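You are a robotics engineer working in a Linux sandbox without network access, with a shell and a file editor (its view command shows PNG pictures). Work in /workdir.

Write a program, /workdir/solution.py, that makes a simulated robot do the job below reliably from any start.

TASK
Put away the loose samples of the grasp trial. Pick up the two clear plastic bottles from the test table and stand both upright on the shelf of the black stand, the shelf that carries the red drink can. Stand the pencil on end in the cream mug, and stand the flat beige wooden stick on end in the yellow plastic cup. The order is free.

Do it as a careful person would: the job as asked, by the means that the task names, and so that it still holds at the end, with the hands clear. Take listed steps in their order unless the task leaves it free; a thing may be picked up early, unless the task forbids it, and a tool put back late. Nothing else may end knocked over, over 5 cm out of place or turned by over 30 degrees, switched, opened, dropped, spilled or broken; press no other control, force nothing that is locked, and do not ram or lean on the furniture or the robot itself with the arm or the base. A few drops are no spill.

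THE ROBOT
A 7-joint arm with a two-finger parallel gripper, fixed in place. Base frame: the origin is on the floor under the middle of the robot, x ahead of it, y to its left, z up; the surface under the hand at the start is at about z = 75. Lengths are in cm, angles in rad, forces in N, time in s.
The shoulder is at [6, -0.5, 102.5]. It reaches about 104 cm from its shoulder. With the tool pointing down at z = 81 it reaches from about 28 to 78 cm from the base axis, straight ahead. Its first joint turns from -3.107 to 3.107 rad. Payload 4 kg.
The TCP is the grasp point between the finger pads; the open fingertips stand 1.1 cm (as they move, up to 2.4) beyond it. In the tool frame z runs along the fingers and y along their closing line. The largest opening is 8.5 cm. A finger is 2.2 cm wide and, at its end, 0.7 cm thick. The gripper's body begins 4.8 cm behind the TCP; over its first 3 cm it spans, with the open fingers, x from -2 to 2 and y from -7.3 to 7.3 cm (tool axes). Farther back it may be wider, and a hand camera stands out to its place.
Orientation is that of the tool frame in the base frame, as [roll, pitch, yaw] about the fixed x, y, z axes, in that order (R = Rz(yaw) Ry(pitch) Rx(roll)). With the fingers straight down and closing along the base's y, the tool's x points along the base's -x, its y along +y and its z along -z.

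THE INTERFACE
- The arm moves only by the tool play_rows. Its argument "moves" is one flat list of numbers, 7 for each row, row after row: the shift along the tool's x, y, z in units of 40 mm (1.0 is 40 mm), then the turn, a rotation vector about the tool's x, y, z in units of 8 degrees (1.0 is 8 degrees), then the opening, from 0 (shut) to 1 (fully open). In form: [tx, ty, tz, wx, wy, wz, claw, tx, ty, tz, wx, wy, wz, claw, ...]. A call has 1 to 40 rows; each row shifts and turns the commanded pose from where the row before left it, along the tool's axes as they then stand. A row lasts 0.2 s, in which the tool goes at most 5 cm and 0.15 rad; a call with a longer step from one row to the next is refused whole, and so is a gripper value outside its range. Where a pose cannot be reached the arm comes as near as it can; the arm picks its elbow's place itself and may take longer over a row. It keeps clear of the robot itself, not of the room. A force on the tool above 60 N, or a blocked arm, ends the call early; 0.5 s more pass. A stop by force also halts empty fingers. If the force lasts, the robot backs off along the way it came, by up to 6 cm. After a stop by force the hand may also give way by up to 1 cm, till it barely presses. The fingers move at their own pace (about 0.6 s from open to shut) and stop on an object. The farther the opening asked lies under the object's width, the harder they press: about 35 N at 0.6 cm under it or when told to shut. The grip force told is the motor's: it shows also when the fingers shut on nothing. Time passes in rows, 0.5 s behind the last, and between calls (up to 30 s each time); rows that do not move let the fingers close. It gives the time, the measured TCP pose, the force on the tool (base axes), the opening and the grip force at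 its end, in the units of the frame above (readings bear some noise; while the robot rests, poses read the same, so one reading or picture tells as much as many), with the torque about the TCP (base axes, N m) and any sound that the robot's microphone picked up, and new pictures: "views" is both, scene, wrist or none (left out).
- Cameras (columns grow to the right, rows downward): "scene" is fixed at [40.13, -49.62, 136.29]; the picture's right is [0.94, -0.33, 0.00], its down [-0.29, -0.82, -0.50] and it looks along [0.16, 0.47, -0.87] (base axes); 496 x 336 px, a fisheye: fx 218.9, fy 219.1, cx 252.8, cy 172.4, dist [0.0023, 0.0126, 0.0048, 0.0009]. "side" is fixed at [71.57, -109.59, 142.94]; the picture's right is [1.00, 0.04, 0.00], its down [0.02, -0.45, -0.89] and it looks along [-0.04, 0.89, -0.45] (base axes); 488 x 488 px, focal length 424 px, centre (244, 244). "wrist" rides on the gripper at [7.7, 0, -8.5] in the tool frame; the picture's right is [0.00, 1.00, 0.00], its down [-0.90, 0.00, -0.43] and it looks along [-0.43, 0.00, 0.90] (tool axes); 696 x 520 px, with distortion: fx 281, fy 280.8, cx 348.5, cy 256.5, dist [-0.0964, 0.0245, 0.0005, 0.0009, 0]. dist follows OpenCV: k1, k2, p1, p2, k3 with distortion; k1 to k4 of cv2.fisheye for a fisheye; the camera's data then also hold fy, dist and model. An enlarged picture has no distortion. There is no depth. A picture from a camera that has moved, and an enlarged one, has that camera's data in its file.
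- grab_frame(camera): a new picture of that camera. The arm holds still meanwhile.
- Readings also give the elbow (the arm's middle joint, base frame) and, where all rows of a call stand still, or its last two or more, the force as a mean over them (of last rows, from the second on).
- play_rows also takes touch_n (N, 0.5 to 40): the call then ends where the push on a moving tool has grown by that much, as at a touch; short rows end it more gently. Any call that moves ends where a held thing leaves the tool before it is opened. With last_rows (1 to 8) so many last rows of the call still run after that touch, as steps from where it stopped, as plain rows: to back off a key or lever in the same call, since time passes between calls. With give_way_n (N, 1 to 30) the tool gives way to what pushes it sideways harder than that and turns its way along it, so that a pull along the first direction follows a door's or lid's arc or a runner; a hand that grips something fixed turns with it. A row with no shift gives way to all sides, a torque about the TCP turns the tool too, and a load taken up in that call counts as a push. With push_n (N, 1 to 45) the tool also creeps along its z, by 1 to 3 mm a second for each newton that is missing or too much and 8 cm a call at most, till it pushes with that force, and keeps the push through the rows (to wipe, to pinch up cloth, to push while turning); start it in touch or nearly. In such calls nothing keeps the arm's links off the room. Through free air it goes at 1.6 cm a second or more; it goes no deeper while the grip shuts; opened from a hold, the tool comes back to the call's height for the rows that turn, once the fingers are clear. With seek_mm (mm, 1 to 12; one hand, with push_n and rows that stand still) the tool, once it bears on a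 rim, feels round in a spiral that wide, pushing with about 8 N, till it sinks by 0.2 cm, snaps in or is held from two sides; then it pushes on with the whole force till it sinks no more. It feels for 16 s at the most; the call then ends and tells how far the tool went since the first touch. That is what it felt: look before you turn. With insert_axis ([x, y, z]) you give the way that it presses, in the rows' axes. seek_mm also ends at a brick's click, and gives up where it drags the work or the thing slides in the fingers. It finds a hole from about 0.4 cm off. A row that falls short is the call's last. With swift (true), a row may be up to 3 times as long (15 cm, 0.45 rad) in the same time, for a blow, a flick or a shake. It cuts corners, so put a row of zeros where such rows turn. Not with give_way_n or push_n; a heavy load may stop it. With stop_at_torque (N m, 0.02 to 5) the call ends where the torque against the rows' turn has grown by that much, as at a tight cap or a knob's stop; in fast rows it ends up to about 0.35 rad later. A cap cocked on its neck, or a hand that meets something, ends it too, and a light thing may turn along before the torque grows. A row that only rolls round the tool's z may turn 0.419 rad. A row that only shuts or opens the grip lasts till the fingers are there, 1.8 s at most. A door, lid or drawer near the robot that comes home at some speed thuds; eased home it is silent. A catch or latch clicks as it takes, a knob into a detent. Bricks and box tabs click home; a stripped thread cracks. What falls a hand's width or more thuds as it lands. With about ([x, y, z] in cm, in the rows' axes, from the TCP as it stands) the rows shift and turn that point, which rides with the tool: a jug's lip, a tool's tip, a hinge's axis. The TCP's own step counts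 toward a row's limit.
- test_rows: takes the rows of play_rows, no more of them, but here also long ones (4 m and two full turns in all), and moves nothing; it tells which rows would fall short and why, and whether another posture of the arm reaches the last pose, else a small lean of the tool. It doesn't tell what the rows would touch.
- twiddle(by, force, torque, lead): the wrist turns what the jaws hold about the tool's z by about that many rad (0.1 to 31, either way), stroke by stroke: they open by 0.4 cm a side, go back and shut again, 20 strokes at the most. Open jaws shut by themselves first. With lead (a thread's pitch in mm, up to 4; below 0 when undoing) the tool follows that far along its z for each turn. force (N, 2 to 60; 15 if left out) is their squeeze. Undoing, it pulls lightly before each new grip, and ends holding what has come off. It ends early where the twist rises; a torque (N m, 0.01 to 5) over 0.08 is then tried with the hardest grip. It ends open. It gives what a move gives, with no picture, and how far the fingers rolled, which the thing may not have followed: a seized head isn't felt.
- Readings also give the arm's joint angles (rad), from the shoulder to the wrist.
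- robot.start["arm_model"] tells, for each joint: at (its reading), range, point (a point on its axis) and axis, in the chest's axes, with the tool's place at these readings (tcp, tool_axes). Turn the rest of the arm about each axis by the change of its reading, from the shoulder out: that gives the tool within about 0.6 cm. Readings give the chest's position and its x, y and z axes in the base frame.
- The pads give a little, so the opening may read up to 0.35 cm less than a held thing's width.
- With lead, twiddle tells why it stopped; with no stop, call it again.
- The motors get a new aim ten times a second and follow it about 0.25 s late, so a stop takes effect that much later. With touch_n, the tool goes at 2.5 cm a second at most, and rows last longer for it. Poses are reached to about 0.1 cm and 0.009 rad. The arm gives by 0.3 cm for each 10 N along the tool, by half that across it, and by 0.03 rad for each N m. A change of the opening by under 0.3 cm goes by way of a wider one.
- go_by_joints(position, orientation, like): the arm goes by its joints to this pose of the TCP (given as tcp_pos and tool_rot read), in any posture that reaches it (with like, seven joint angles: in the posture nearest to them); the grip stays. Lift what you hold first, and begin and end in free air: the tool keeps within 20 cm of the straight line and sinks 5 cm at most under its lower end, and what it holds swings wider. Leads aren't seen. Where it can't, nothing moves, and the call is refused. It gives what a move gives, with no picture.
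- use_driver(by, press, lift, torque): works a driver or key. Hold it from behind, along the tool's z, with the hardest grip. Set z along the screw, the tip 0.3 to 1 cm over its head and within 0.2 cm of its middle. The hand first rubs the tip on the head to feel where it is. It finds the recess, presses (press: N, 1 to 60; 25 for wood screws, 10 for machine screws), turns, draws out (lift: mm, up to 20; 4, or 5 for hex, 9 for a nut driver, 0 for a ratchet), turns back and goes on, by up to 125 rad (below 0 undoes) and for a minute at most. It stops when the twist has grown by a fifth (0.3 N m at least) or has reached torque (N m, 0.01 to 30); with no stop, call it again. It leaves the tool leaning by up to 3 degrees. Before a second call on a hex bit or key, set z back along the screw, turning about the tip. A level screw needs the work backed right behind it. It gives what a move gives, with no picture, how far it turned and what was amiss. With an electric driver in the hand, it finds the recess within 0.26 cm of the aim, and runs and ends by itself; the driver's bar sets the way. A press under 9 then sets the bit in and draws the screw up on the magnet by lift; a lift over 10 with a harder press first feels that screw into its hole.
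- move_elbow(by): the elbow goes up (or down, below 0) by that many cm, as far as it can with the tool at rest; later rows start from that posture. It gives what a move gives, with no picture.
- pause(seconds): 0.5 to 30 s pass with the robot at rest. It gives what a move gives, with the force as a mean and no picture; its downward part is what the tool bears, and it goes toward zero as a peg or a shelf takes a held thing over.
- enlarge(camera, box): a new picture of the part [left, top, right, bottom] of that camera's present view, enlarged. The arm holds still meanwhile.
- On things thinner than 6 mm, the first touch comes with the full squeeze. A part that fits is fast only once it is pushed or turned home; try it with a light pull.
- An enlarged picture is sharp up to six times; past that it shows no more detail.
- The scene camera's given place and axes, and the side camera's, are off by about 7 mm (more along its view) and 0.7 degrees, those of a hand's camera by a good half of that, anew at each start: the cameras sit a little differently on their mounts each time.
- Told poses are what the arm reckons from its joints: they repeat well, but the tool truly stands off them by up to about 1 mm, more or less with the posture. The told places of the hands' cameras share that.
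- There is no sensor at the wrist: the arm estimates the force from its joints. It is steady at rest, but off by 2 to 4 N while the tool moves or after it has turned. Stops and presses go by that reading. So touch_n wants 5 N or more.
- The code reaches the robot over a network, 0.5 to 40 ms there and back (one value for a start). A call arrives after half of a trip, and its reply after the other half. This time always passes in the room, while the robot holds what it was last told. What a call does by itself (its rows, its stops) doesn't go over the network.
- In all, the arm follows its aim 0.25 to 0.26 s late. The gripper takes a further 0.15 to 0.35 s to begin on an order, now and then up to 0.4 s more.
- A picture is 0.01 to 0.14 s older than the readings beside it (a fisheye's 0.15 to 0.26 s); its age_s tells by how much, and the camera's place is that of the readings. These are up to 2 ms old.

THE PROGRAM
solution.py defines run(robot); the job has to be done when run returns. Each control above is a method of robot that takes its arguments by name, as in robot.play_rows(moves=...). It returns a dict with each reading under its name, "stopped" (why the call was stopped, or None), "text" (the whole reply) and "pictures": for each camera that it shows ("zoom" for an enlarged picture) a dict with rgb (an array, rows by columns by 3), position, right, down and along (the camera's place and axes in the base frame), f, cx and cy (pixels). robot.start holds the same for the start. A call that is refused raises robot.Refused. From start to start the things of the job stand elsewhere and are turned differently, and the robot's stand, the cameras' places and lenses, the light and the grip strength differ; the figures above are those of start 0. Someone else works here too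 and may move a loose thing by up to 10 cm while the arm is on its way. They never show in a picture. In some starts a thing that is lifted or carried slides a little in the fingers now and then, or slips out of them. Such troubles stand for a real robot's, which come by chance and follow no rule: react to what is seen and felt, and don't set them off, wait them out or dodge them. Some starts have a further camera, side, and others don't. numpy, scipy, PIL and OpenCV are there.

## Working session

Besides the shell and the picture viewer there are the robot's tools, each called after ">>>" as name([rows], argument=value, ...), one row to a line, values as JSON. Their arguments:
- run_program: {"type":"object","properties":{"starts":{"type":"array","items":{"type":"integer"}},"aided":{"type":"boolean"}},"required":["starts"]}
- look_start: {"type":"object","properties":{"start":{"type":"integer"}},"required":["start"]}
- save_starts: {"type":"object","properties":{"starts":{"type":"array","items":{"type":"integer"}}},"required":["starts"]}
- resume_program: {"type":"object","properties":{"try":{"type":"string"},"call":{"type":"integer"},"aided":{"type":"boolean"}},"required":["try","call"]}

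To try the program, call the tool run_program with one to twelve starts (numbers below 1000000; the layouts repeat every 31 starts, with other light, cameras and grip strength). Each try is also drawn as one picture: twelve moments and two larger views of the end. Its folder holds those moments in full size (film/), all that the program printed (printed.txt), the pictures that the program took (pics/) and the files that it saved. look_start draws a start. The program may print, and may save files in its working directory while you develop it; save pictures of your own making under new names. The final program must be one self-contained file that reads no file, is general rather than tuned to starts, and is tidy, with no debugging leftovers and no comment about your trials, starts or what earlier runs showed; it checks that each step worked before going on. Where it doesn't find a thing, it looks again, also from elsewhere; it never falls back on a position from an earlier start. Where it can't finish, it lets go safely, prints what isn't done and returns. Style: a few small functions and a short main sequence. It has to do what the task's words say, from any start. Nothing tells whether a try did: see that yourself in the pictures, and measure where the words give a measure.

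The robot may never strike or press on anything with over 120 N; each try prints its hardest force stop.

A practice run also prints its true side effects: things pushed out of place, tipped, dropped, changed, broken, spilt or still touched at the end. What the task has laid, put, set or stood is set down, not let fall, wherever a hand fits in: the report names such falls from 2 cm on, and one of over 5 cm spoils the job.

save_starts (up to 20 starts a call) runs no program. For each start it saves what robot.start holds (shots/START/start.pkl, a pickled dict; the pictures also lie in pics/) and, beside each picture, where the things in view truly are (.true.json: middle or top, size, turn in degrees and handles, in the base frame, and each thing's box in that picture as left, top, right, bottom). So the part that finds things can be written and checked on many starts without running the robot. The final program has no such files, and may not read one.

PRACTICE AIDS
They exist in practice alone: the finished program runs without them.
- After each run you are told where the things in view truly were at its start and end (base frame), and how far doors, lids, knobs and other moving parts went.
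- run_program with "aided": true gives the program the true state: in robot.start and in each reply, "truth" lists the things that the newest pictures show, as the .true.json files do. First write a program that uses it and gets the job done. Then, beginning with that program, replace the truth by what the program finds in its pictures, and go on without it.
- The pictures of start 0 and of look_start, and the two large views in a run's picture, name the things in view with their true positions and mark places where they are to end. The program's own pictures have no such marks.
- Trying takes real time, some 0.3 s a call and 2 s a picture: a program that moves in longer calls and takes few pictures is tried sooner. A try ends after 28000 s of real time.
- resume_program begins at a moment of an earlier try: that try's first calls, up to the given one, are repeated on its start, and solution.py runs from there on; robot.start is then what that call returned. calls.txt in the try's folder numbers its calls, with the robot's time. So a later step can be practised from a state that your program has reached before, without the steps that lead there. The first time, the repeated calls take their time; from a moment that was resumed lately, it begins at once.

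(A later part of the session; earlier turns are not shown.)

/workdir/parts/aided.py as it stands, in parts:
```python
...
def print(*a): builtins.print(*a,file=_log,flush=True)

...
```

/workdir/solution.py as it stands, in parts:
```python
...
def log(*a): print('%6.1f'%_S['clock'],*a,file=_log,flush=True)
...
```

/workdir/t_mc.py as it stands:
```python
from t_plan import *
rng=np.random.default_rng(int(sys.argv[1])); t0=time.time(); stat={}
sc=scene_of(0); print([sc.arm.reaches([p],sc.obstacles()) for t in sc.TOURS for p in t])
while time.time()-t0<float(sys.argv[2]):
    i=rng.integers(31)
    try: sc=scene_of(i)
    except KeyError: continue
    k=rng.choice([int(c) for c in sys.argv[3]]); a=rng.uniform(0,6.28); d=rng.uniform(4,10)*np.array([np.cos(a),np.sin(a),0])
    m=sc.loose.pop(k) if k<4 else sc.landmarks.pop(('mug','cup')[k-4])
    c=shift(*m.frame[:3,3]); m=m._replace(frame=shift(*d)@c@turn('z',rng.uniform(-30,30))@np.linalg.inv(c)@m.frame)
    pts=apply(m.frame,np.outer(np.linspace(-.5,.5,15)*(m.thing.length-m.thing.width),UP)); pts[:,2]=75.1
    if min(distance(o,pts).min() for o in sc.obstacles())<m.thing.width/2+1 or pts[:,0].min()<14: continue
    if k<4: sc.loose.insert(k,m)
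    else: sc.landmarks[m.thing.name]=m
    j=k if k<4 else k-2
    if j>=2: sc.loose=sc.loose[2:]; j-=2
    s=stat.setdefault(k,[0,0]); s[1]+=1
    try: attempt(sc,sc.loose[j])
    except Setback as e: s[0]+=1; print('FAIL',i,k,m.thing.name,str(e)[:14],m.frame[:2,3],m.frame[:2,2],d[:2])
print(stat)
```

```bash
cd /workdir && sed -i 's/^    s=stat.setdefault/    if k==1: sc.loose=sc.loose[1:]; j=0; sc.shelved=[Match(1,BOTTLE,sc.stand@shift(26,5,35.7))]\n    s=stat.setdefault/' t_mc.py; (OMP_NUM_THREADS=1 python3 t_mc.py 0 120 1 > /tmp/m0 2>&1 & OMP_NUM_THREADS=1 python3 t_mc.py 1 120 1 > /tmp/m1 2>&1; wait); cat /tmp/m0 /tmp/m1 | sed 's/np.int64//g;s/np.True_/T/g' | sort -k3,3 | head -40; grep -l "" runs/*/printed.txt | wc -l; ls runs | cut -c1-3 | uniq -c | tr '\n' ' '
```

```text
FAIL 10 1 bottle no clear postu [ 93. -24.] [ 0. -1.] [4.9 0.7]
FAIL 10 1 bottle no clear postu [ 94.5 -26.9] [-0.1 -1. ] [ 6.4 -2.2]
FAIL 13 1 bottle no clear postu [ 84.5 -49.5] [-0.3 -1. ] [ 1.4 -9.8]
FAIL 19 1 bottle no clear postu [ 96.6 -21.8] [-0. -1.] [8.5 2.9]
FAIL 2 1 bottle no clear postu [ 82.3 -47.9] [ 0.1 -1. ] [-0.8 -8.2]
FAIL 2 1 bottle no clear postu [ 87.1 -44. ] [-0.4 -0.9] [ 4.  -4.3]
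FAIL 23 1 bottle no clear postu [ 79.8 -44.2] [ 0. -1.] [-3.3 -4.5]
FAIL 29 1 bottle no clear postu [ 88.2 -40.1] [ 0.1 -1. ] [ 5.1 -0.4]
FAIL 29 1 bottle no clear postu [ 91.6 -40.4] [-0.5 -0.9] [ 8.5 -0.7]
FAIL 30 1 bottle no clear postu [ 86.3 -42.9] [-0.1 -1. ] [ 3.2 -3.2]
FAIL 30 1 bottle no clear postu [ 87.8 -41. ] [ 0.1 -1. ] [ 4.7 -1.3]
FAIL 30 1 bottle no clear postu [ 89.9 -46.5] [-0.6 -0.8] [ 6.8 -6.8]
FAIL 7 1 bottle no clear postu [ 90.4 -29.2] [ 0.1 -1. ] [ 7.3 -4.5]
FAIL 8 1 bottle no clear postu [ 91.1 -26.9] [ 0.1 -1. ] [ 8.  -2.2]
{(1): [2, 100]}
{(1): [12, 101]}
[T, T, T, T, T, T, T, T, T, T, T, T, T, T]
[T, T, T, T, T, T, T, T, T, T, T, T, T, T]
42
      1 003       1 004       1 005       1 006       1 007       8 008       4 009       2 010       2 012      12 013       3 014      10 015 
```

>>> run_program(starts=[63,65,66,67,69,72,78,89,91,92,85,90], aided=true)

```text
start 63: the program ran to its end; ended at 469 s after 241 calls; force stops 0; side effects: none; picture: runs/016_start63/film.png
truly, at the start (base frame, cm): water bottle middle [69.4, -34.9, 78.1], turned -121.0 degrees; black stand shelf top [96.8, 14.8, 100.6], turned -90.0 degrees; water bottle middle [83.1, -19.7, 78.1], turned -21.0 degrees; pencil middle [39.6, -10.8, 75.5], turned 85.0 degrees; mug middle [32.0, 27.9, 79.7], turned 179.0 degrees; black stand middle [96.7, 12.5, 95.7], turned -90.0 degrees; wooden spacer middle [27.3, -31.4, 75.9], turned 78.0 degrees; plastic cup middle [55.6, 8.8, 80.0], turned -6.0 degrees
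truly, at the end (base frame, cm): water bottle middle [94.9, 5.1, 110.7], turned 145.0 degrees; black stand shelf top [96.8, 14.8, 100.6], turned -90.0 degrees; water bottle middle [81.2, 4.7, 110.7], turned 90.0 degrees; pencil middle [33.1, 29.0, 82.2], turned -54.0 degrees; mug middle [32.0, 27.9, 79.7], turned 179.0 degrees; black stand middle [96.7, 12.5, 95.7], turned -90.0 degrees; wooden spacer middle [55.2, 6.8, 82.7], turned 79.0 degrees; plastic cup middle [55.5, 8.1, 80.0], turned -7.0 degrees
truly, parts that move: remote power button slides from 0 (shut) to 1 (open) mm: -0 at the start, -0 to -0 on the way, -0 at the end; remote dimmer button slides from 0 (shut) to 1 (open) mm: -0 at the start, -0 to -0 on the way, -0 at the end; rail carriage slides from 0 (shut) to 90 (open) mm: 0 at the start, 0 to 0 on the way, 0 at the end
Setback with the pencil: the fingers did not shut on it.
Setback with the stick: the arm stopped on its way: the held thing left the tool; the commanded pose is now the measured one.
All samples are put away.

start 65: the program ran to its end; ended at 447 s after 241 calls; force stops 0; side effects: none; picture: runs/016_start65/film.png
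truly, at the start (base frame, cm): water bottle middle [69.4, -34.9, 78.1], turned -121.0 degrees; black stand shelf top [96.7, 14.8, 100.6], turned -90.0 degrees; water bottle middle [83.1, -19.7, 78.1], turned -21.0 degrees; pencil middle [34.9, -5.1, 75.5], turned 151.0 degrees; mug middle [44.5, 39.0, 79.7], turned 52.0 degrees; black stand middle [96.7, 12.5, 95.7], turned -90.0 degrees; wooden spacer middle [30.1, -45.0, 75.9], turned -51.0 degrees; plastic cup middle [51.0, 9.2, 80.0], turned 119.0 degrees
truly, at the end (base frame, cm): water bottle middle [95.0, 5.0, 110.7], turned 145.0 degrees; black stand shelf top [96.7, 14.8, 100.6], turned -90.0 degrees; water bottle middle [80.5, 4.8, 110.7], turned 91.0 degrees; pencil middle [44.8, 37.5, 82.2], turned 174.0 degrees; mug middle [44.5, 39.0, 79.7], turned 52.0 degrees; black stand middle [96.7, 12.5, 95.7], turned -90.0 degrees; wooden spacer middle [51.2, 9.4, 82.7], turned 95.0 degrees; plastic cup middle [51.2, 9.3, 80.0], turned 119.0 degrees
truly, parts that move: remote power button slides from 0 (shut) to 1 (open) mm: -0 at the start, -0 to -0 on the way, -0 at the end; turntable run button slides from 0 (shut) to 2 (open) mm: -0 at the start, -0 to -0 on the way, -0 at the end; rail carriage slides from 0 (shut) to 90 (open) mm: 0 at the start, 0 to 0 on the way, 0 at the end
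Setback with the stick: the arm stopped on its way: the held thing left the tool; the commanded pose is now the measured one.
Setback with the stick: it slipped out of the fingers.
All samples are put away.

start 66: the program ran to its end; ended at 463 s after 241 calls; force stops 0; side effects: none; picture: runs/016_start66/film.png
truly, at the start (base frame, cm): water bottle middle [69.4, -34.9, 78.1], turned -121.0 degrees; black stand shelf top [96.8, 14.8, 100.6], turned -90.0 degrees; water bottle middle [83.1, -19.7, 78.1], turned -21.0 degrees; pencil middle [37.2, -7.3, 75.5], turned -61.0 degrees; mug middle [56.2, 23.6, 79.7], turned -122.0 degrees; black stand middle [96.7, 12.5, 95.7], turned -90.0 degrees; wooden spacer middle [39.7, -39.2, 75.9], turned -93.0 degrees; plastic cup middle [62.3, 9.7, 80.0], turned -85.0 degrees
truly, at the end (base frame, cm): water bottle middle [95.0, 4.3, 110.7], turned 56.0 degrees; black stand shelf top [96.8, 14.8, 100.6], turned -90.0 degrees; water bottle middle [81.3, 4.5, 110.7], turned 91.0 degrees; pencil middle [59.7, 24.3, 83.1], turned -17.0 degrees; mug middle [56.2, 23.6, 79.7], turned -122.0 degrees; black stand middle [96.7, 12.5, 95.7], turned -90.0 degrees; wooden spacer middle [62.7, 10.0, 82.7], turned -17.0 degrees; plastic cup middle [62.3, 9.7, 80.0], turned -85.0 degrees
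truly, parts that move: rail carriage slides from 0 (shut) to 90 (open) mm: 0 at the start, 0 to 0 on the way, 0 at the end; arm supply main switch turns from 0 (shut) to 90 (open) degrees: 0 at the start, 0 to 0 on the way, 0 at the end
Setback with the bottle: it slipped out of the fingers.
Setback with the stick: it slipped out of the fingers.
All samples are put away.

start 67: the program ran to its end; ended at 582 s after 292 calls; force stops 0; side effects: none; picture: runs/016_start67/film.png
truly, at the start (base frame, cm): water bottle middle [69.4, -39.9, 78.1], turned -121.0 degrees; black stand shelf top [96.8, 9.8, 100.6], turned -90.0 degrees; water bottle middle [83.1, -24.7, 78.1], turned -21.0 degrees; pencil middle [40.6, 8.9, 75.5], turned 126.0 degrees; mug middle [32.4, 30.0, 79.7], turned -113.0 degrees; black stand middle [96.7, 7.5, 95.7], turned -90.0 degrees; wooden spacer middle [28.3, -15.5, 75.9], turned -98.0 degrees; plastic cup middle [59.5, 4.3, 80.0], turned -92.0 degrees
truly, at the end (base frame, cm): water bottle middle [95.0, -0.2, 110.7], turned 142.0 degrees; black stand shelf top [96.8, 9.8, 100.6], turned -90.0 degrees; water bottle middle [80.8, -0.2, 110.7], turned 85.0 degrees; pencil middle [32.5, 33.0, 82.3], turned 117.0 degrees; mug middle [32.4, 30.0, 79.7], turned -113.0 degrees; black stand middle [96.7, 7.5, 95.7], turned -90.0 degrees; wooden spacer middle [59.7, 5.3, 82.7], turned 78.0 degrees; plastic cup middle [59.5, 4.3, 80.0], turned -92.0 degrees; bottle cap middle [80.8, -0.2, 120.6], turned 85.0 degrees
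truly, parts that move: remote power button slides from 0 (shut) to 1 (open) mm: -0 at the start, -0 to -0 on the way, -0 at the end; remote dimmer button slides from 0 (shut) to 1 (open) mm: -0 at the start, -0 to -0 on the way, -0 at the end; turntable run button slides from 0 (shut) to 2 (open) mm: -0 at the start, -0 to -0 on the way, -0 at the end
Setback with the pencil: the fingers did not shut on it.
Setback with the pencil: it slipped out of the fingers.
Setback with the pencil: the arm stopped on its way: the held thing left the tool; the commanded pose is now the measured one.
Setback with the pencil: the arm stopped on its way: the held thing left the tool; the commanded pose is now the measured one.
All samples are put away.

start 69: the program ran to its end; ended at 347 s after 181 calls; force stops 0; side effects: none; picture: runs/016_start69/film.png
truly, at the start (base frame, cm): water bottle middle [69.4, -39.9, 78.1], turned -121.0 degrees; black stand shelf top [96.8, 9.8, 100.6], turned -90.0 degrees; water bottle middle [83.1, -24.7, 78.1], turned -21.0 degrees; pencil middle [38.9, -1.1, 75.5], turned 149.0 degrees; mug middle [53.1, 24.8, 79.7], turned -81.0 degrees; black stand middle [96.7, 7.5, 95.7], turned -90.0 degrees; wooden spacer middle [27.1, -14.1, 75.9], turned 53.0 degrees; plastic cup middle [56.6, 4.4, 80.0], turned -87.0 degrees
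truly, at the end (base frame, cm): water bottle middle [95.0, 0.2, 110.7], turned 145.0 degrees; black stand shelf top [96.8, 9.8, 100.6], turned -90.0 degrees; water bottle middle [81.2, -0.1, 110.7], turned 85.0 degrees; pencil middle [54.0, 26.0, 82.2], turned 152.0 degrees; mug middle [53.1, 24.8, 79.7], turned -81.0 degrees; black stand middle [96.7, 7.5, 95.7], turned -90.0 degrees; wooden spacer middle [56.6, 4.4, 82.7], turned 74.0 degrees; plastic cup middle [56.6, 4.4, 80.0], turned -87.0 degrees; bottle cap middle [81.2, -0.1, 120.6], turned 85.0 degrees
All samples are put away.

start 72: the program ran to its end; ended at 507 s after 256 calls; force stops 0; side effects: none; picture: runs/016_start72/film.png
truly, at the start (base frame, cm): water bottle middle [74.4, -39.9, 78.1], turned -121.0 degrees; black stand shelf top [101.7, 9.8, 100.6], turned -90.0 degrees; water bottle middle [88.1, -24.7, 78.1], turned -21.0 degrees; pencil middle [27.8, 7.8, 75.5], turned 106.0 degrees; mug middle [64.4, 18.9, 79.7], turned -99.0 degrees; black stand middle [101.7, 7.5, 95.7], turned -90.0 degrees; wooden spacer middle [46.8, -12.8, 75.9], turned -104.0 degrees; plastic cup middle [61.5, 3.3, 80.0], turned 115.0 degrees
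truly, at the end (base frame, cm): water bottle middle [100.1, 0.2, 110.7], turned 115.0 degrees; black stand shelf top [101.7, 9.8, 100.6], turned -90.0 degrees; water bottle middle [98.0, -34.9, 78.2], turned -42.0 degrees; pencil middle [66.0, 20.2, 82.2], turned 159.0 degrees; mug middle [64.4, 18.9, 79.7], turned -99.0 degrees; black stand middle [101.7, 7.5, 95.7], turned -90.0 degrees; wooden spacer middle [61.5, 3.4, 82.7], turned -112.0 degrees; plastic cup middle [61.5, 3.3, 80.0], turned 115.0 degrees
truly, parts that move: remote power button slides from 0 (shut) to 1 (open) mm: -0 at the start, -0 to -0 on the way, -0 at the end; remote dimmer button slides from 0 (shut) to 1 (open) mm: -0 at the start, -0 to -0 on the way, -0 at the end
Setback with the bottle: it slipped out of the fingers.
Setback with the bottle: no clear posture of the arm reaches there.
Setback with the bottle: no clear posture of the arm reaches there.
Setback with the bottle: no clear posture of the arm reaches there.
Setback with the bottle: no clear posture of the arm reaches there.
Setback with the bottle: no clear posture of the arm reaches there.
Not done: a bottle does not stand on the shelf.

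start 78: the program ran to its end; ended at 405 s after 210 calls; force stops 0; side effects: none; picture: runs/016_start78/film.png
truly, at the start (base frame, cm): water bottle middle [69.4, -34.9, 78.1], turned -121.0 degrees; black stand shelf top [96.8, 14.8, 100.6], turned -90.0 degrees; water bottle middle [83.1, -19.7, 78.1], turned -21.0 degrees; pencil middle [25.0, -17.7, 75.4], turned 147.0 degrees; mug middle [39.3, 29.2, 79.7], turned 51.0 degrees; black stand middle [96.7, 12.5, 95.7], turned -90.0 degrees; wooden spacer middle [42.6, -44.0, 75.9], turned -97.0 degrees; plastic cup middle [51.1, 8.1, 80.0], turned -178.0 degrees
truly, at the end (base frame, cm): water bottle middle [95.0, 5.1, 110.7], turned 145.0 degrees; black stand shelf top [96.8, 14.8, 100.6], turned -90.0 degrees; water bottle middle [81.3, 4.8, 110.7], turned 90.0 degrees; pencil middle [39.6, 27.7, 82.2], turned 162.0 degrees; mug middle [39.3, 29.2, 79.7], turned 51.0 degrees; black stand middle [96.7, 12.5, 95.7], turned -90.0 degrees; wooden spacer middle [51.1, 8.2, 82.7], turned -114.0 degrees; plastic cup middle [51.1, 8.1, 80.0], turned -178.0 degrees
truly, parts that move: rail carriage slides from 0 (shut) to 90 (open) mm: 0 at the start, 0 to 0 on the way, 0 at the end
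Setback with the stick: the fingers did not shut on it.
All samples are put away.

start 89: the program ran to its end; ended at 853 s after 437 calls; force stops 0; side effects: none; picture: runs/016_start89/film.png
truly, at the start (base frame, cm): water bottle middle [69.4, -39.9, 78.1], turned -121.0 degrees; black stand shelf top [96.8, 9.8, 100.6], turned -90.0 degrees; water bottle middle [83.1, -24.7, 78.1], turned -21.0 degrees; pencil middle [37.0, 1.0, 75.5], turned 123.0 degrees; mug middle [48.4, 21.2, 79.7], turned 43.0 degrees; black stand middle [96.7, 7.5, 95.7], turned -90.0 degrees; wooden spacer middle [22.9, -23.0, 75.9], turned 78.0 degrees; plastic cup middle [50.6, 5.6, 80.0], turned -178.0 degrees
truly, at the end (base frame, cm): water bottle middle [95.0, 0.0, 110.7], turned 145.0 degrees; black stand shelf top [96.8, 9.8, 100.6], turned -90.0 degrees; water bottle middle [81.2, -0.3, 110.7], turned 85.0 degrees; pencil middle [48.0, 19.0, 82.2], turned 132.0 degrees; mug middle [48.4, 21.2, 79.7], turned 43.0 degrees; black stand middle [96.7, 7.5, 95.7], turned -90.0 degrees; wooden spacer middle [45.0, 7.9, 76.1], turned 73.0 degrees; plastic cup middle [50.4, 4.0, 80.0], turned -180.0 degrees; bottle cap middle [81.2, -0.3, 120.6], turned 85.0 degrees
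truly, parts that move: remote power button slides from 0 (shut) to 1 (open) mm: -0 at the start, -0 to -0 on the way, -0 at the end; remote dimmer button slides from 0 (shut) to 1 (open) mm: -0 at the start, -0 to -0 on the way, -0 at the end
Setback with the stick: the arm stopped on its way: the held thing left the tool; the commanded pose is now the measured one.
Setback with the stick: the arm stopped on its way: the held thing left the tool; the commanded pose is now the measured one.
Setback with the stick: it slipped out of the fingers.
Setback with the stick: something is in the way.
Setback with the stick: something is in the way.
Setback with the stick: something is in the way.
Setback with the stick: it has moved.
Setback with the stick: the arm stopped on its way: the held thing left the tool; the commanded pose is now the measured one.
Not done: the stick does not stand in the cup.

start 91: the program ran to its end; ended at 351 s after 182 calls; force stops 0; side effects: none; picture: runs/016_start91/film.png
truly, at the start (base frame, cm): water bottle middle [69.4, -54.9, 78.1], turned -121.0 degrees; black stand shelf top [96.7, -5.2, 100.6], turned -90.0 degrees; water bottle middle [83.1, -39.7, 78.1], turned -21.0 degrees; pencil middle [28.2, 2.4, 75.5], turned 132.0 degrees; mug middle [45.9, 9.3, 79.7], turned -116.0 degrees; black stand middle [96.7, -7.5, 95.7], turned -90.0 degrees; wooden spacer middle [33.1, -48.2, 75.9], turned -57.0 degrees; plastic cup middle [51.8, -11.2, 80.0], turned 131.0 degrees
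truly, at the end (base frame, cm): water bottle middle [96.9, -15.1, 110.7], turned 115.0 degrees; black stand shelf top [96.7, -5.2, 100.6], turned -90.0 degrees; water bottle middle [81.0, -15.1, 110.7], turned 60.0 degrees; pencil middle [47.6, 9.8, 82.2], turned 130.0 degrees; mug middle [45.9, 9.3, 79.7], turned -116.0 degrees; black stand middle [96.7, -7.5, 95.7], turned -90.0 degrees; wooden spacer middle [51.8, -11.2, 82.7], turned -66.0 degrees; plastic cup middle [51.8, -11.2, 80.0], turned 131.0 degrees; bottle cap middle [81.0, -15.1, 120.6], turned 60.0 degrees
All samples are put away.

start 92: the program ran to its end; ended at 412 s after 215 calls; force stops 0; side effects: none; picture: runs/016_start92/film.png
truly, at the start (base frame, cm): water bottle middle [69.4, -54.9, 78.1], turned -121.0 degrees; black stand shelf top [96.7, -5.2, 100.6], turned -90.0 degrees; water bottle middle [83.1, -39.7, 78.1], turned -21.0 degrees; pencil middle [28.4, -20.4, 75.5], turned -77.0 degrees; mug middle [60.5, 8.5, 79.7], turned 65.0 degrees; black stand middle [96.7, -7.5, 95.7], turned -90.0 degrees; wooden spacer middle [34.3, -32.1, 75.9], turned 6.0 degrees; plastic cup middle [54.6, -10.3, 80.0], turned 48.0 degrees
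truly, at the end (base frame, cm): water bottle middle [97.0, -14.9, 110.7], turned 115.0 degrees; black stand shelf top [96.7, -5.2, 100.6], turned -90.0 degrees; water bottle middle [81.0, -15.2, 110.7], turned 60.0 degrees; pencil middle [60.9, 6.0, 82.3], turned -38.0 degrees; mug middle [60.5, 8.5, 79.7], turned 65.0 degrees; black stand middle [96.7, -7.5, 95.7], turned -90.0 degrees; wooden spacer middle [55.3, -10.0, 82.7], turned -65.0 degrees; plastic cup middle [55.3, -10.0, 80.0], turned 40.0 degrees; bottle cap middle [81.0, -15.2, 120.6], turned 60.0 degrees
truly, parts that move: turntable run button slides from 0 (shut) to 2 (open) mm: -0 at the start, -0 to -0 on the way, -0 at the end
Setback with the stick: the arm stopped on its way: the held thing left the tool; the commanded pose is now the measured one.
All samples are put away.

start 85: the program ran to its end; ended at 520 s after 256 calls; force stops 0; side effects: none; picture: runs/016_start85/film.png
truly, at the start (base frame, cm): water bottle middle [69.4, -54.9, 78.1], turned -121.0 degrees; black stand shelf top [96.7, -5.2, 100.6], turned -90.0 degrees; water bottle middle [83.1, -39.7, 78.1], turned -21.0 degrees; pencil middle [21.5, -16.0, 75.5], turned -100.0 degrees; mug middle [50.3, 18.2, 79.7], turned 42.0 degrees; black stand middle [96.7, -7.5, 95.7], turned -90.0 degrees; wooden spacer middle [32.2, -26.8, 75.9], turned 16.0 degrees; plastic cup middle [61.0, -12.5, 80.0], turned -87.0 degrees
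truly, at the end (base frame, cm): water bottle middle [80.9, -15.2, 110.7], turned 111.0 degrees; black stand shelf top [96.7, -5.2, 100.6], turned -90.0 degrees; water bottle middle [83.1, -39.7, 78.1], turned -21.0 degrees; pencil middle [50.8, 15.2, 83.2], turned -47.0 degrees; mug middle [50.3, 18.2, 79.7], turned 42.0 degrees; black stand middle [96.7, -7.5, 95.7], turned -90.0 degrees; wooden spacer middle [61.4, -11.9, 82.7], turned 56.0 degrees; plastic cup middle [61.0, -12.5, 80.0], turned -87.0 degrees; bottle cap middle [80.9, -15.2, 120.6], turned 111.0 degrees
Setback with the bottle: no clear posture of the arm reaches there.
Setback with the pencil: it slipped out of the fingers.
Setback with the bottle: no clear posture of the arm reaches there.
Setback with the bottle: no clear posture of the arm reaches there.
Setback with the bottle: no clear posture of the arm reaches there.
Setback with the bottle: no clear posture of the arm reaches there.
Not done: a bottle does not stand on the shelf.

start 90: the program ran to its end; ended at 362 s after 181 calls; force stops 0; side effects: none; picture: runs/016_start90/film.png
truly, at the start (base frame, cm): water bottle middle [69.4, -34.9, 78.1], turned -121.0 degrees; black stand shelf top [96.8, 14.8, 100.6], turned -90.0 degrees; water bottle middle [83.1, -19.7, 78.1], turned -21.0 degrees; pencil middle [33.7, -7.9, 75.5], turned 64.0 degrees; mug middle [41.6, 27.3, 79.7], turned -159.0 degrees; black stand middle [96.7, 12.5, 95.7], turned -90.0 degrees; wooden spacer middle [43.8, -24.2, 75.9], turned -98.0 degrees; plastic cup middle [63.1, 7.8, 80.0], turned -173.0 degrees
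truly, at the end (base frame, cm): water bottle middle [95.0, 4.7, 110.7], turned 145.0 degrees; black stand shelf top [96.8, 14.8, 100.6], turned -90.0 degrees; water bottle middle [81.1, 4.9, 110.7], turned 90.0 degrees; pencil middle [42.9, 29.5, 82.3], turned 96.0 degrees; mug middle [41.6, 27.3, 79.7], turned -159.0 degrees; black stand middle [96.7, 12.5, 95.7], turned -90.0 degrees; wooden spacer middle [63.1, 7.8, 82.7], turned -154.0 degrees; plastic cup middle [63.1, 7.8, 80.0], turned -173.0 degrees
truly, parts that move: rail carriage slides from 0 (shut) to 90 (open) mm: 0 at the start, 0 to 0 on the way, 0 at the end
All samples are put away.
```

```bash
cd /workdir && grep -v -E "stands_in" runs/016_start89/log.txt | awk '$1>290' | sed -e 's/stand (array.*| loose/| loose/' -e 's/shelved.*\] \[/[/' -e 's/the force on the tool chan.*None//'| cut -c1-150; echo; grep -v -E "stands_in" runs/016_start85/log.txt | head -12 | cut -c1-330;  grep -v -E "stands_in|SURVEY" runs/016_start72/log.txt | awk '$1>140 && $1<200'| cut -c1-150
```

```text
 292.7 fit pick_up v42 stick 0.95 d [ 0.    0.05 -0.  ] 0.5 err [0.04 0.04 0.  ] ang 0.3
 300.4 INHAND stick [ 4.35 -0.04  3.96] 0
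 300.4 shut 2.21 [ 21.66 -28.49  77.67] [ 0.09  0.41 -0.91]
 300.4 fit pick_up v43 stick 0.95 d [0.   0.06 0.14] 1.2 err [0.12 0.19 0.  ] ang 0.9
 303.3 fit check_hold v44 stick 0.95 d [ 0.   -0.02  0.16] 0.0 err [ 0.02 -0.12  0.27] ang 0.7
 315.2 STOP go_by_joints the held thing left the tool; the commanded pose i None [40.36, -4.52, 101.61]
 315.2 MOVED stick [41.4  1.6 75.9] -73.0 0 [75.0, 76.8] tcp [ 40.36  -4.52 101.61]
 315.2 SETBACK the arm stopped on its way: the held thing left the tool; the commanded pose is now the measured one
 339.8 SURVEY v49 5 True 6s | loose stick 0.87 [41.4  1.6 75.9] | ['mug']
 351.9 fit pick_up v50 stick 0.95 d [ 0.   -0.   -0.02] 0.0 err [0.03 0.02 0.  ] ang 0.1
 359.7 INHAND stick [ 4.   -0.08  4.88] 0
 359.7 shut 2.21 [43.21 -4.19 77.63] [-0.16  0.55 -0.82]
 359.7 fit pick_up v51 stick 0.96 d [ 0.   -0.06  0.11] 0.2 err [0.05 0.14 0.  ] ang 0.0
 362.7 fit check_hold v52 stick 0.91 d [-0.   -0.02 -0.27] 0.0 err [-0.07  0.26 -0.13] ang 0.5
 373.0 STOP go_by_joints the held thing left the tool; the commanded pose i thud [40.84, -4.22, 101.61]
 373.0 MOVED stick [37.5  2.9 76.1] 124.0 90 [75.0, 77.2] tcp [ 40.84  -4.22 101.61]
 373.0 SETBACK the arm stopped on its way: the held thing left the tool; the commanded pose is now the measured one
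 397.0 SURVEY v57 5 True 7s | loose stick 0.89 [37.4  2.9 75.9] | ['mug']
 409.6 fit pick_up v58 stick 0.91 d [ 0.   -0.1   0.01] 0.0 err [ 0.01  0.04 -0.2 ] ang 0.1
 416.2 STOP play_rows stopped in row 8:  [40.42, -1.41, 77.5]
 417.4 INHAND stick [ 4.7  -0.    2.85] 90
 417.4 shut 1.81 [40.47 -1.46 77.65] [-0.14  0.21 -0.97]
 417.4 fit pick_up v59 stick 0.85 d [ 0.   -0.03  0.76] 0.2 err [-0.4   0.69 -0.2 ] ang 0.2
 420.4 fit check_hold v60 stick 0.99 d [-0.   -0.05 -1.74] 0.0 err [-0.87  1.5  -1.93] ang 89.5
 420.4 NEWHOLD [1.76 0.14 0.  ] [-0.25 -0.11]
 431.4 fit check_hold v61 stick 0.98 d [ 0.    0.05 -2.14] 0.0 err [ 0.14  0.83 -2.87] ang 28.4
 431.4 fit relocate v61 cup 0.95 d [-0.03  0.09  0.  ] 0.0 err [ 0.08 -0.05  0.  ] ang 0.0
 433.9 STOP play_rows stopped in row 7: the held thing left the tool; th thud [45.76, -0.11, 101.62]
 433.9 MOVED stick [44.9  7.  76.1] -100.0 90 [75.0, 77.2] tcp [ 45.76  -0.11 101.62]
 433.9 SETBACK it slipped out of the fingers
 460.5 SURVEY v66 5 True 7s | loose stick 0.79 [44.9  7.3 75.9] | ['mug']
 475.1 fit pick_up v67 stick 0.93 d [ 0.   -0.15 -0.15] 0.6 err [ 0.09  0.12 -0.2 ] ang 0.2
 481.8 STOP play_rows stopped in row 8:  [43.94, 0.76, 77.42]
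 483.1 INHAND stick [ 6.06 -0.05  2.35] 90
 483.1 shut 1.81 [43.99  0.75 77.56] [ 0.03  0.14 -0.99]
 483.1 fit pick_up v68 stick 0.79 d [ 0.   -0.1   0.82] 0.5 err [ 0.22  0.91 -0.2 ] ang 0.3
 486.1 fit check_hold v69 stick 0.93 d [ 0.   -0.03  0.1 ] 0.0 err [ 0.07 -0.   -1.86] ang 88.1
 486.1 NEWHOLD [1.76 0.08 0.  ] [-1.84  0.55]
 488.9 REFUSED go_by_joints it found no way there; nothing moved
 497.0 fit check_hold v70 stick 0.99 d [-0.   -0.    0.03] 0.0 err [ 0.43  1.44 -1.12] ang 35.8
 497.0 fit relocate v70 cup 0.95 d [-0.07  0.08  0.  ] 0.0 err [ 0.08 -0.04  0.  ] ang 0.0
 500.6 fit check_hold v71 stick 0.99 d [ 0.   -0.05  0.03] 0.0 err [ 0.6   1.92 -0.01] ang 2.2
 504.0 STOP play_rows stopped in row 8:  [50.01, 2.46, 98.67]
 504.0 SLID stick [ 0.09 -0.   -0.51] tilt 90 tool z [ 0.25  0.95 -0.17] tcp [50.01  2.46 98.67]
 504.0 MOVED cup [50.5  4.6 80. ] 180.0 0 [75.0, 85.0] tcp [50.01  2.46 98.67]
 506.2 STOP play_rows stopped in row 5:  [50.03, 2.45, 98.48]
 506.2 SLID stick [ 0.05  0.04 -0.84] tilt 90 tool z [ 0.25  0.95 -0.17] tcp [50.03  2.45 98.48]
 506.2 MOVED cup [50.2  3.7 80. ] -179.0 0 [75.0, 85.0] tcp [50.03  2.45 98.48]
 507.0 SETBACK something is in the way
 524.9 STOP play_rows stopped in row 15:  [44.0, 0.85, 77.7]
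 552.1 SURVEY v76 5 True 6s | loose stick 0.78 [45.1  7.5 75.9] | ['mug']
 565.7 fit pick_up v77 stick 0.85 d [ 0.   -0.11 -0.28] 0.0 err [ 0.03 -0.06 -0.2 ] ang 0.3
 573.7 INHAND stick [4.41 0.06 6.47] 89
 573.7 shut 1.81 [43.47 -0.28 77.52] [ 0.12  0.7  -0.7 ]
 573.7 fit pick_up v78 stick 0.81 d [0.   0.22 1.33] 1.1 err [ 0.32  1.29 -0.2 ] ang 0.6
 576.7 fit check_hold v79 stick 0.86 d [ 0.   -0.01 -1.59] 0.0 err [ 0.37  1.65 -2.65] ang 85.9
 576.7 NEWHOLD [2.49 0.22 0.01] [-3.03 -1.53]
 588.2 fit check_hold v80 stick 0.86 d [-0.   -0.05 -2.3 ] 0.0 err [ 0.83  2.95 -2.25] ang 6.4
 588.2 fit relocate v80 cup 0.95 d [ 0.07 -0.09  0.  ] 0.0 err [ 0.13 -0.05  0.  ] ang 0.0
 591.0 fit check_hold v81 stick 0.93 d [ 0.   -0.09 -2.33] 0.0 err [ 0.8   2.66 -2.46] ang 2.2
 594.3 STOP play_rows stopped in row 8:  [49.46, 0.33, 100.14]
 596.4 STOP play_rows stopped in row 4:  [49.48, 0.32, 100.13]
 597.2 SETBACK something is in the way
 611.3 SLID stick [-0.42 -0.11  0.59] tilt 90 tool z [ 0.12  0.7  -0.7 ] tcp [42.24 -7.92 85.22]
 613.1 SLID stick [-0.62 -0.04  0.8 ] tilt 90 tool z [ 0.12  0.7  -0.7 ] tcp [43.39 -0.32 80.53]
 616.8 SLID stick [ 0.02 -0.07  0.29] tilt 90 tool z [ 0.12  0.71 -0.7 ] tcp [43.42 -0.42 77.66]
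 645.4 SURVEY v86 5 True 6s | loose stick 0.88 [44.6  7.7 75.9] | ['mug']
 658.3 fit pick_up v87 stick 0.91 d [ 0.   -0.11 -0.19] 0.1 err [-0.01  0.01 -0.2 ] ang 0.5
 664.8 STOP play_rows stopped in row 8:  [43.55, 0.62, 77.53]
 666.2 INHAND stick [ 5.69 -0.03  4.39] 90
 666.2 shut 1.81 [43.55  0.58 77.68] [ 0.07  0.42 -0.91]
 666.2 fit pick_up v88 stick 0.91 d [ 0.   -0.02  1.03] 0.4 err [ 0.19  1.03 -0.2 ] ang 0.1
 669.2 fit check_hold v89 stick 0.85 d [ 0.   -0.02  0.24] 0.0 err [ 0.06 -0.26 -2.54] ang 88.0
 669.2 NEWHOLD [2.39 0.07 0.  ] [-1.89  0.11]
 680.4 fit check_hold v90 stick 0.91 d [ 0.   -0.04 -2.3 ] 0.0 err [ 0.46  1.63 -2.95] ang 16.5
 680.4 fit relocate v90 cup 0.95 d [ 0.06 -0.08  0.  ] 0.0 err [ 0.07 -0.09  0.  ] ang 0.0
 683.1 SLID stick [0.07 0.02 0.32] tilt 90 tool z [ 0.23  0.86 -0.45] tcp [ 49.67   0.16 102.07]
 683.1 fit check_hold v91 stick 0.92 d [-0.   -0.06 -2.31] 0.0 err [ 0.68  2.41 -2.21] ang 1.9
 686.3 STOP play_rows stopped in row 8:  [49.47, 0.16, 99.48]
 688.4 STOP play_rows stopped in row 4:  [49.44, 0.17, 99.45]
 689.2 SLID stick [0.07 0.03 0.02] tilt 90 tool z [ 0.23  0.86 -0.45] tcp [ 49.49   0.18 100.43]
 689.2 SETBACK something is in the way
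 740.4 SURVEY v96 5 True 7s | loose stick 0.86 [44.8  7.8 75.9] | ['mug']
 754.0 fit pick_up v97 stick 0.90 d [ 0.   -0.1  -0.14] 0.1 err [ 0.03  0.04 -0.2 ] ang 0.5
 761.3 INHAND stick [5.76 0.01 4.39] 90
 761.3 shut 1.81 [43.18  0.74 77.7 ] [ 0.07  0.41 -0.91]
 761.3 fit pick_up v98 stick 0.90 d [0.   0.38 1.69] 0.4 err [ 0.33  1.66 -0.2 ] ang 0.2
 761.3 SETBACK it has moved
 789.4 SURVEY v103 5 True 8s | loose stick 0.88 [44.5  7.9 75.9] | ['mug']
 803.9 fit pick_up v104 stick 0.86 d [ 0.   -0.    0.01] 0.0 err [ 0.07  0.19 -0.2 ] ang 0.2
 811.6 INHAND stick [4.25 0.04 6.32] 90
 811.6 shut 1.81 [43.15  0.32 77.52] [ 0.11  0.7  -0.7 ]
 811.6 fit pick_up v105 stick 0.81 d [ 0.   -0.04  1.  ] 0.1 err [ 0.28  1.16 -0.2 ] ang 0.3
 814.6 fit check_hold v106 stick 0.86 d [-0.   -0.01 -1.14] 0.0 err [ 0.39  1.43 -2.77] ang 86.6
 814.6 NEWHOLD [2.59 0.15 0.01] [-3.32 -0.88]
 823.7 SLID stick [-0.13  0.01  0.28] tilt 116 tool z [ 0.03  0.65 -0.76] tcp [36.14 -6.9  98.28]
 827.1 STOP go_by_joints the held thing left the tool; the commanded pose i thud [41.03, -4.34, 103.21]
 827.1 SETBACK the arm stopped on its way: the held thing left the tool; the commanded pose is now the measured one
 852.7 SURVEY v111 5 True 8s | loose stick 0.86 [45.   8.1 75.9] | ['mug']
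 852.7 cpu 130

  45.5 SURVEY v9 9 True 19s stand (array([ 70.09, -20.08]), np.float64(0.003)) | mug 0.90 [48.8 16.9 79.8] cup 0.92 [ 61.  -12.2  80. ] can 0.88 [ 88.1  -6.7 106.7] | loose bottle 0.93 [ 70.1 -55.2  78.1] bottle 0.97 [ 82.8 -40.4  78.1] pencil 0.87 [ 21.5 -16.   75.4] stick 0.92 [ 32.2 -26.8  75.9] | shelved []
  76.5 fit pick_up v10 bottle 0.90 d [0.   0.05 0.05] 0.5 err [ 0.59 -0.35  0.  ] ang 0.6
  83.9 INHAND bottle [ 9.17 -0.03  3.69] 90
  83.9 shut 3.0 [ 61.   -49.73  78.81] [ 0.26 -0.16 -0.95]
  83.9 fit pick_up v11 bottle 0.84 d [0.   0.09 0.05] 0.1 err [-0.22  0.05  0.  ] ang 0.5
  87.1 STOP play_rows None thud [57.98, -47.94, 91.35]
  87.1 SLID bottle [-3.26  0.23  5.64] tilt 61 tool z [ 0.26 -0.16 -0.95] tcp [ 57.98 -47.94  91.35]
  87.1 fit check_hold v12 bottle 0.77 d [-0.   -0.04 -0.21] 0.0 err [ 0.14 -0.06 -0.24] ang 4.7
  87.1 NEWHOLD [6.33 0.22 1.3 ] [-28.02  -0.49]
  98.4 fit check_hold v13 bottle 0.77 d [-0.    0.03  0.07] 0.0 err [-0.19  0.24  0.13] ang 1.6
 100.6 fit check_hold v14 bottle 0.78 d [ 0.   -0.05  0.09] 0.0 err [-0.18  0.11  0.1 ] ang 1.2
 106.8 STOP play_rows stopped in row 17: the force on the tool changed b None [78.9, -15.57, 121.67]
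 150.8 fit pick_up v20 bottle 0.94 d [ 0.    0.16 -0.1 ] 0.4 err [-0.19 -0.35  0.  ] ang 1.7
 159.3 INHAND bottle [9.25 0.22 2.42] 90
 159.3 shut 3.02 [ 84.59 -33.5   78.77] [ 0.52 -0.   -0.85]
 159.3 fit pick_up v21 bottle 0.93 d [0.   0.23 0.16] 0.5 err [-0.06 -0.11 -0.1 ] ang 0.2
 163.2 STOP play_rows stopped in row 7: the held thing left the tool; th None [78.96, -33.59, 90.06]
 163.2 MOVED bottle [ 99.  -35.7  78.2] -42.0 90 [74.9, 81.5] tcp [ 78.96 -33.59  90.06]
 163.2 SETBACK it slipped out of the fingers
 164.5 MOVED bottle [ 98.  -34.9  78.2] -42.0 90 [74.1, 82.3] tcp [ 78.97 -33.59  89.96]
```

View /workdir/runs/016_start89/film.png

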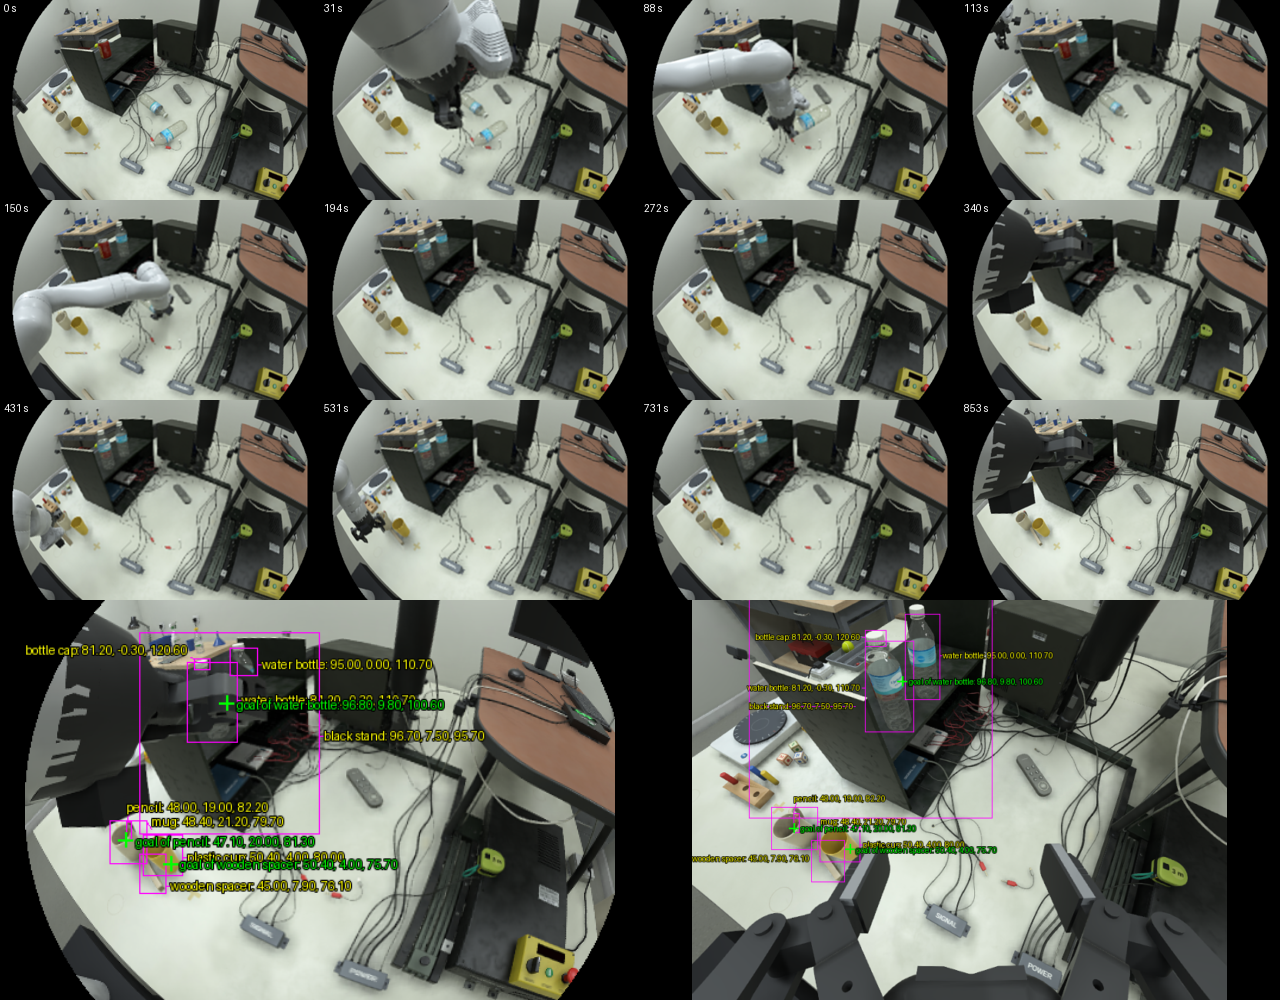

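```bash
cd /workdir && cat > t_ev.py <<'E'
import glob,re,sys
for d in sorted(glob.glob('runs/'+sys.argv[1]+'_*')):
    out=[]; t0=None; name='?'
    for l in open(d+'/log.txt'):
        p=l.split()
        try: t=float(p[0])
        except: continue
        if p[1]=='fit' and p[2]=='pick_up': name=p[4]
        if p[1]=='shut':
            t0=t; v=[float(x) for x in re.findall(r'-?\d+\.\d*',l)]; out.append('| %s%.2f l%.0f'%(name[0],v[1],__import__('math').degrees(__import__('math').acos(-v[-1]))))
        if p[1]=='SLID': v=[float(x) for x in re.findall(r'-?\d+\.\d*',l)]; out.append('slid@%.0f(%.1f,%.1f)'%(t-t0,v[1],v[3]))
        if p[1]=='SETBACK' and ('left the' in l or 'slipped' in l): out.append('LOST@%.0f'%(t-t0))
    print(d[5:],*out)
E
python3 t_ev.py '01[356]' | cut -c1-330; grep -n -B3 -A1 "left the tool" runs/016_start89/calls.txt | cut -c1-260 | head -20; cat parts/x_grasp.py
```

```text
013_start11 | b2.99 l11 | b2.99 l18 | p0.87 l24 | s2.20 l24 LOST@6 | s2.20 l24 slid@23(0.3,0.2)
013_start12 | b3.00 l0 | b3.00 l23 slid@3(-1.2,3.7) | b3.04 l14 | p0.89 l24 | s2.21 l24
013_start13 | b3.00 l18 | b3.03 l35 | p0.89 l26 | s2.18 l24
013_start14 | b3.00 l11 | b3.00 l18 | p0.88 l24 | s2.20 l24
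013_start15 | b3.00 l11 | b3.00 l18 | p0.89 l24 | s0.00 l24 | s2.19 l24
013_start17 | b3.01 l8 | b3.04 l27 | p0.88 l24 | s0.00 l24 | s2.20 l24
013_start18 | b3.00 l11 | b3.05 l18 | p0.89 l14 | s2.19 l24 slid@1(-1.6,2.6) LOST@2 | s2.19 l8
013_start19 | b3.04 l0 slid@3(-0.8,4.1) | b3.04 l26 | p0.88 l36 LOST@3 | p0.88 l45 LOST@6 | p0.88 l35 LOST@3 | p0.81 l24 LOST@3 | p0.81 l35 slid@6(-0.2,0.3) | s2.20 l24 LOST@1 | s2.20 l24
013_start28 | b3.01 l8 | b3.01 l18 | p0.00 l24 | p0.88 l24 | s2.20 l45
013_start6 | b3.00 l11 slid@1(-0.4,2.0) | b3.00 l18 slid@3(-1.3,4.0) | b3.04 l14 | p0.86 l8 | s2.18 l24 slid@6(-0.2,0.3) slid@11(-0.1,0.7)
013_start8 | b3.00 l0 | b3.00 l23 | p0.89 l24 | s2.21 l24
013_start9 | b3.00 l0 | b3.00 l22 | p0.88 l24 | s2.20 l24 | s2.20 l24
015_start12 | b3.00 l0 | b3.00 l23 | p0.89 l24 | s2.21 l24 LOST@6 | s2.21 l24 LOST@3 | s2.21 l24 LOST@3 | s2.21 l35 slid@16(0.1,0.7)
015_start19 | b3.00 l18 | b3.04 l32 | p0.88 l24 | s2.20 l24 slid@18(-0.2,0.3)
015_start20 | b3.00 l11 | b3.00 l18 | p0.88 l24 LOST@1 | s2.20 l16 | p0.88 l24
015_start21 | b3.00 l11 | b3.00 l18 | p0.88 l24 | s0.00 l24 | s2.20 l26 LOST@3 | s2.20 l35 slid@15(-0.0,0.6)
015_start22 | b2.99 l11 | b2.99 l18 | p0.87 l24 | s2.20 l24
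015_start23 | b3.00 l18 | b3.00 l35 | p0.89 l26 slid@25(0.1,-0.8) | s2.18 l24 | p0.78 l45
015_start24 | b3.00 l11 | b3.04 l18 | p0.80 l8 | s2.20 l24
015_start25 | b2.99 l18 | b3.03 l35 | p0.88 l24 | s2.21 l24 LOST@3 | s2.21 l24 slid@11(0.1,0.5)
015_start26 | b2.99 l0 | b2.99 l22 | p0.88 l16 | s2.21 l24
015_start6 | b3.00 l11 | b3.00 l18 | p0.82 l8 | s2.18 l24
016_start63 | b3.04 l11 | b3.01 l18 | p0.00 l24 | p0.88 l24 | s2.20 l24 LOST@8 | s1.78 l24
016_start65 | b3.01 l11 | b3.04 l18 | p0.88 l24 | s2.21 l24 LOST@12 | s2.21 l26 slid@1(-1.4,2.3) LOST@2 | s2.21 l45
016_start66 | b3.01 l11 LOST@3 | b3.04 l11 | b3.01 l18 | p0.88 l24 | s2.20 l26 LOST@3 | s2.20 l24 slid@24(0.1,0.3)
016_start67 | b3.00 l0 slid@1(-0.4,2.1) | b3.00 l23 | p0.00 l24 | p0.80 l24 LOST@3 | p0.87 l35 LOST@6 | p0.80 l26 LOST@5 | p0.80 l26 | s2.20 l24 slid@9(-0.1,0.4)
016_start69 | b3.01 l0 | b3.01 l22 | p0.90 l24 | s2.21 l24
016_start72 | b2.99 l18 | b3.02 l32 LOST@4 | p0.86 l35 | s2.20 l26 slid@3(-0.1,0.3)
016_start78 | b3.00 l11 | b3.00 l18 | p0.87 l24 | s0.00 l24 | s2.20 l24
016_start85 | b3.00 l18 slid@3(-3.3,5.6) | p0.89 l26 LOST@3 | s2.19 l24 slid@12(-0.2,0.3) | p0.81 l35
016_start89 | b3.00 l0 | b3.00 l22 | p0.88 l24 | s2.21 l24 LOST@15 | s2.21 l35 LOST@13 | s1.81 l14 LOST@16 | s1.81 l8 slid@21(0.1,-0.5) slid@23(0.1,-0.8) | s1.81 l46 slid@38(-0.4,0.6) slid@39(-0.6,0.8) slid@43(0.0,0.3) | s1.81 l24 slid@17(0.1,0.3) slid@23(0.1,0.0) | s1.81 l24 | s1.81 l46 slid@12(-0.1,0.3) LOST@16
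016_start90 | b2.99 l11 | b2.99 l18 | p0.87 l26 | s2.20 l24
016_start91 | b3.00 l18 | b3.04 l35 | p0.88 l24 | s2.20 l24
016_start92 | b3.01 l18 | b3.01 l35 | p0.88 l24 | s2.20 l24 LOST@14 | s2.20 l24

def run(robot):
    arm=Arm(_Robot(robot)); R=arm.robot
    sc=Scene.__new__(Scene); sc.arm=arm; sc.landmarks,sc.loose,sc.shelved,sc.filled,sc.tried={},[],[],[],[]
    T=dict(true_frames(robot.start['truth'])); sc.stand=shift(*T['wall'][:3,3]-(.65,15,41.3))
    for n,t in(('mug',MUG),('cup',CUP)): sc.landmarks[n]=Match(1,t,T[n])
    global ways_to_grasp
    arm.grip(2.6)
    for k,(lean,touch) in enumerate([(35,0),(3,1),(25,0),(10,1),(25,1),(45,0)]*3):
        m=Match(1,PENCIL,dict(_S['truth'])['pencil']); m.frame[2,3]=75.45; sc.tried=[]
        ways_to_grasp=lambda m:([(hold_for(PENCIL,lean),0)],[(turn('x',e),0) for e in(0,180)])
        out='lean %d touch %d'%(lean,touch); hs=[]
        try:
            arm.grip(2.6); spin,hold=hover_over(sc,m); g=m.frame@spin@hold
            arm.go(g@shift(z=-3)); arm.feel(g,.5,.6*touch); out+=' dz %.2f F %.0f'%(arm.tool[2,3]-g[2,3],_S['last']['contact_force'][2])
            arm.grip(0); g=arm.tool; out+=' w %.2f F %.0f %.0f'%(arm.width,_S['last']['contact_force'][2],_S['last']['gripper_force'])
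            h=lambda:apply(np.linalg.inv(arm.tool),dict(_S['truth'])['pencil'][:3,3]); h0=h()
            for p in [shift(z=3)@g,shift(z=2)@g@shift(z=-11),shift(z=22)@g,shift(z=12)@g,shift(z=3)@g]:
                arm.go(p); hs.append((h()-h0)[2])
            arm.go(shift(z=.2)@g); arm.grip(2.6); arm.go(g@shift(z=-11))
        except Setback as e: out+=' '+str(e)
        print(out,np.array(hs))
```

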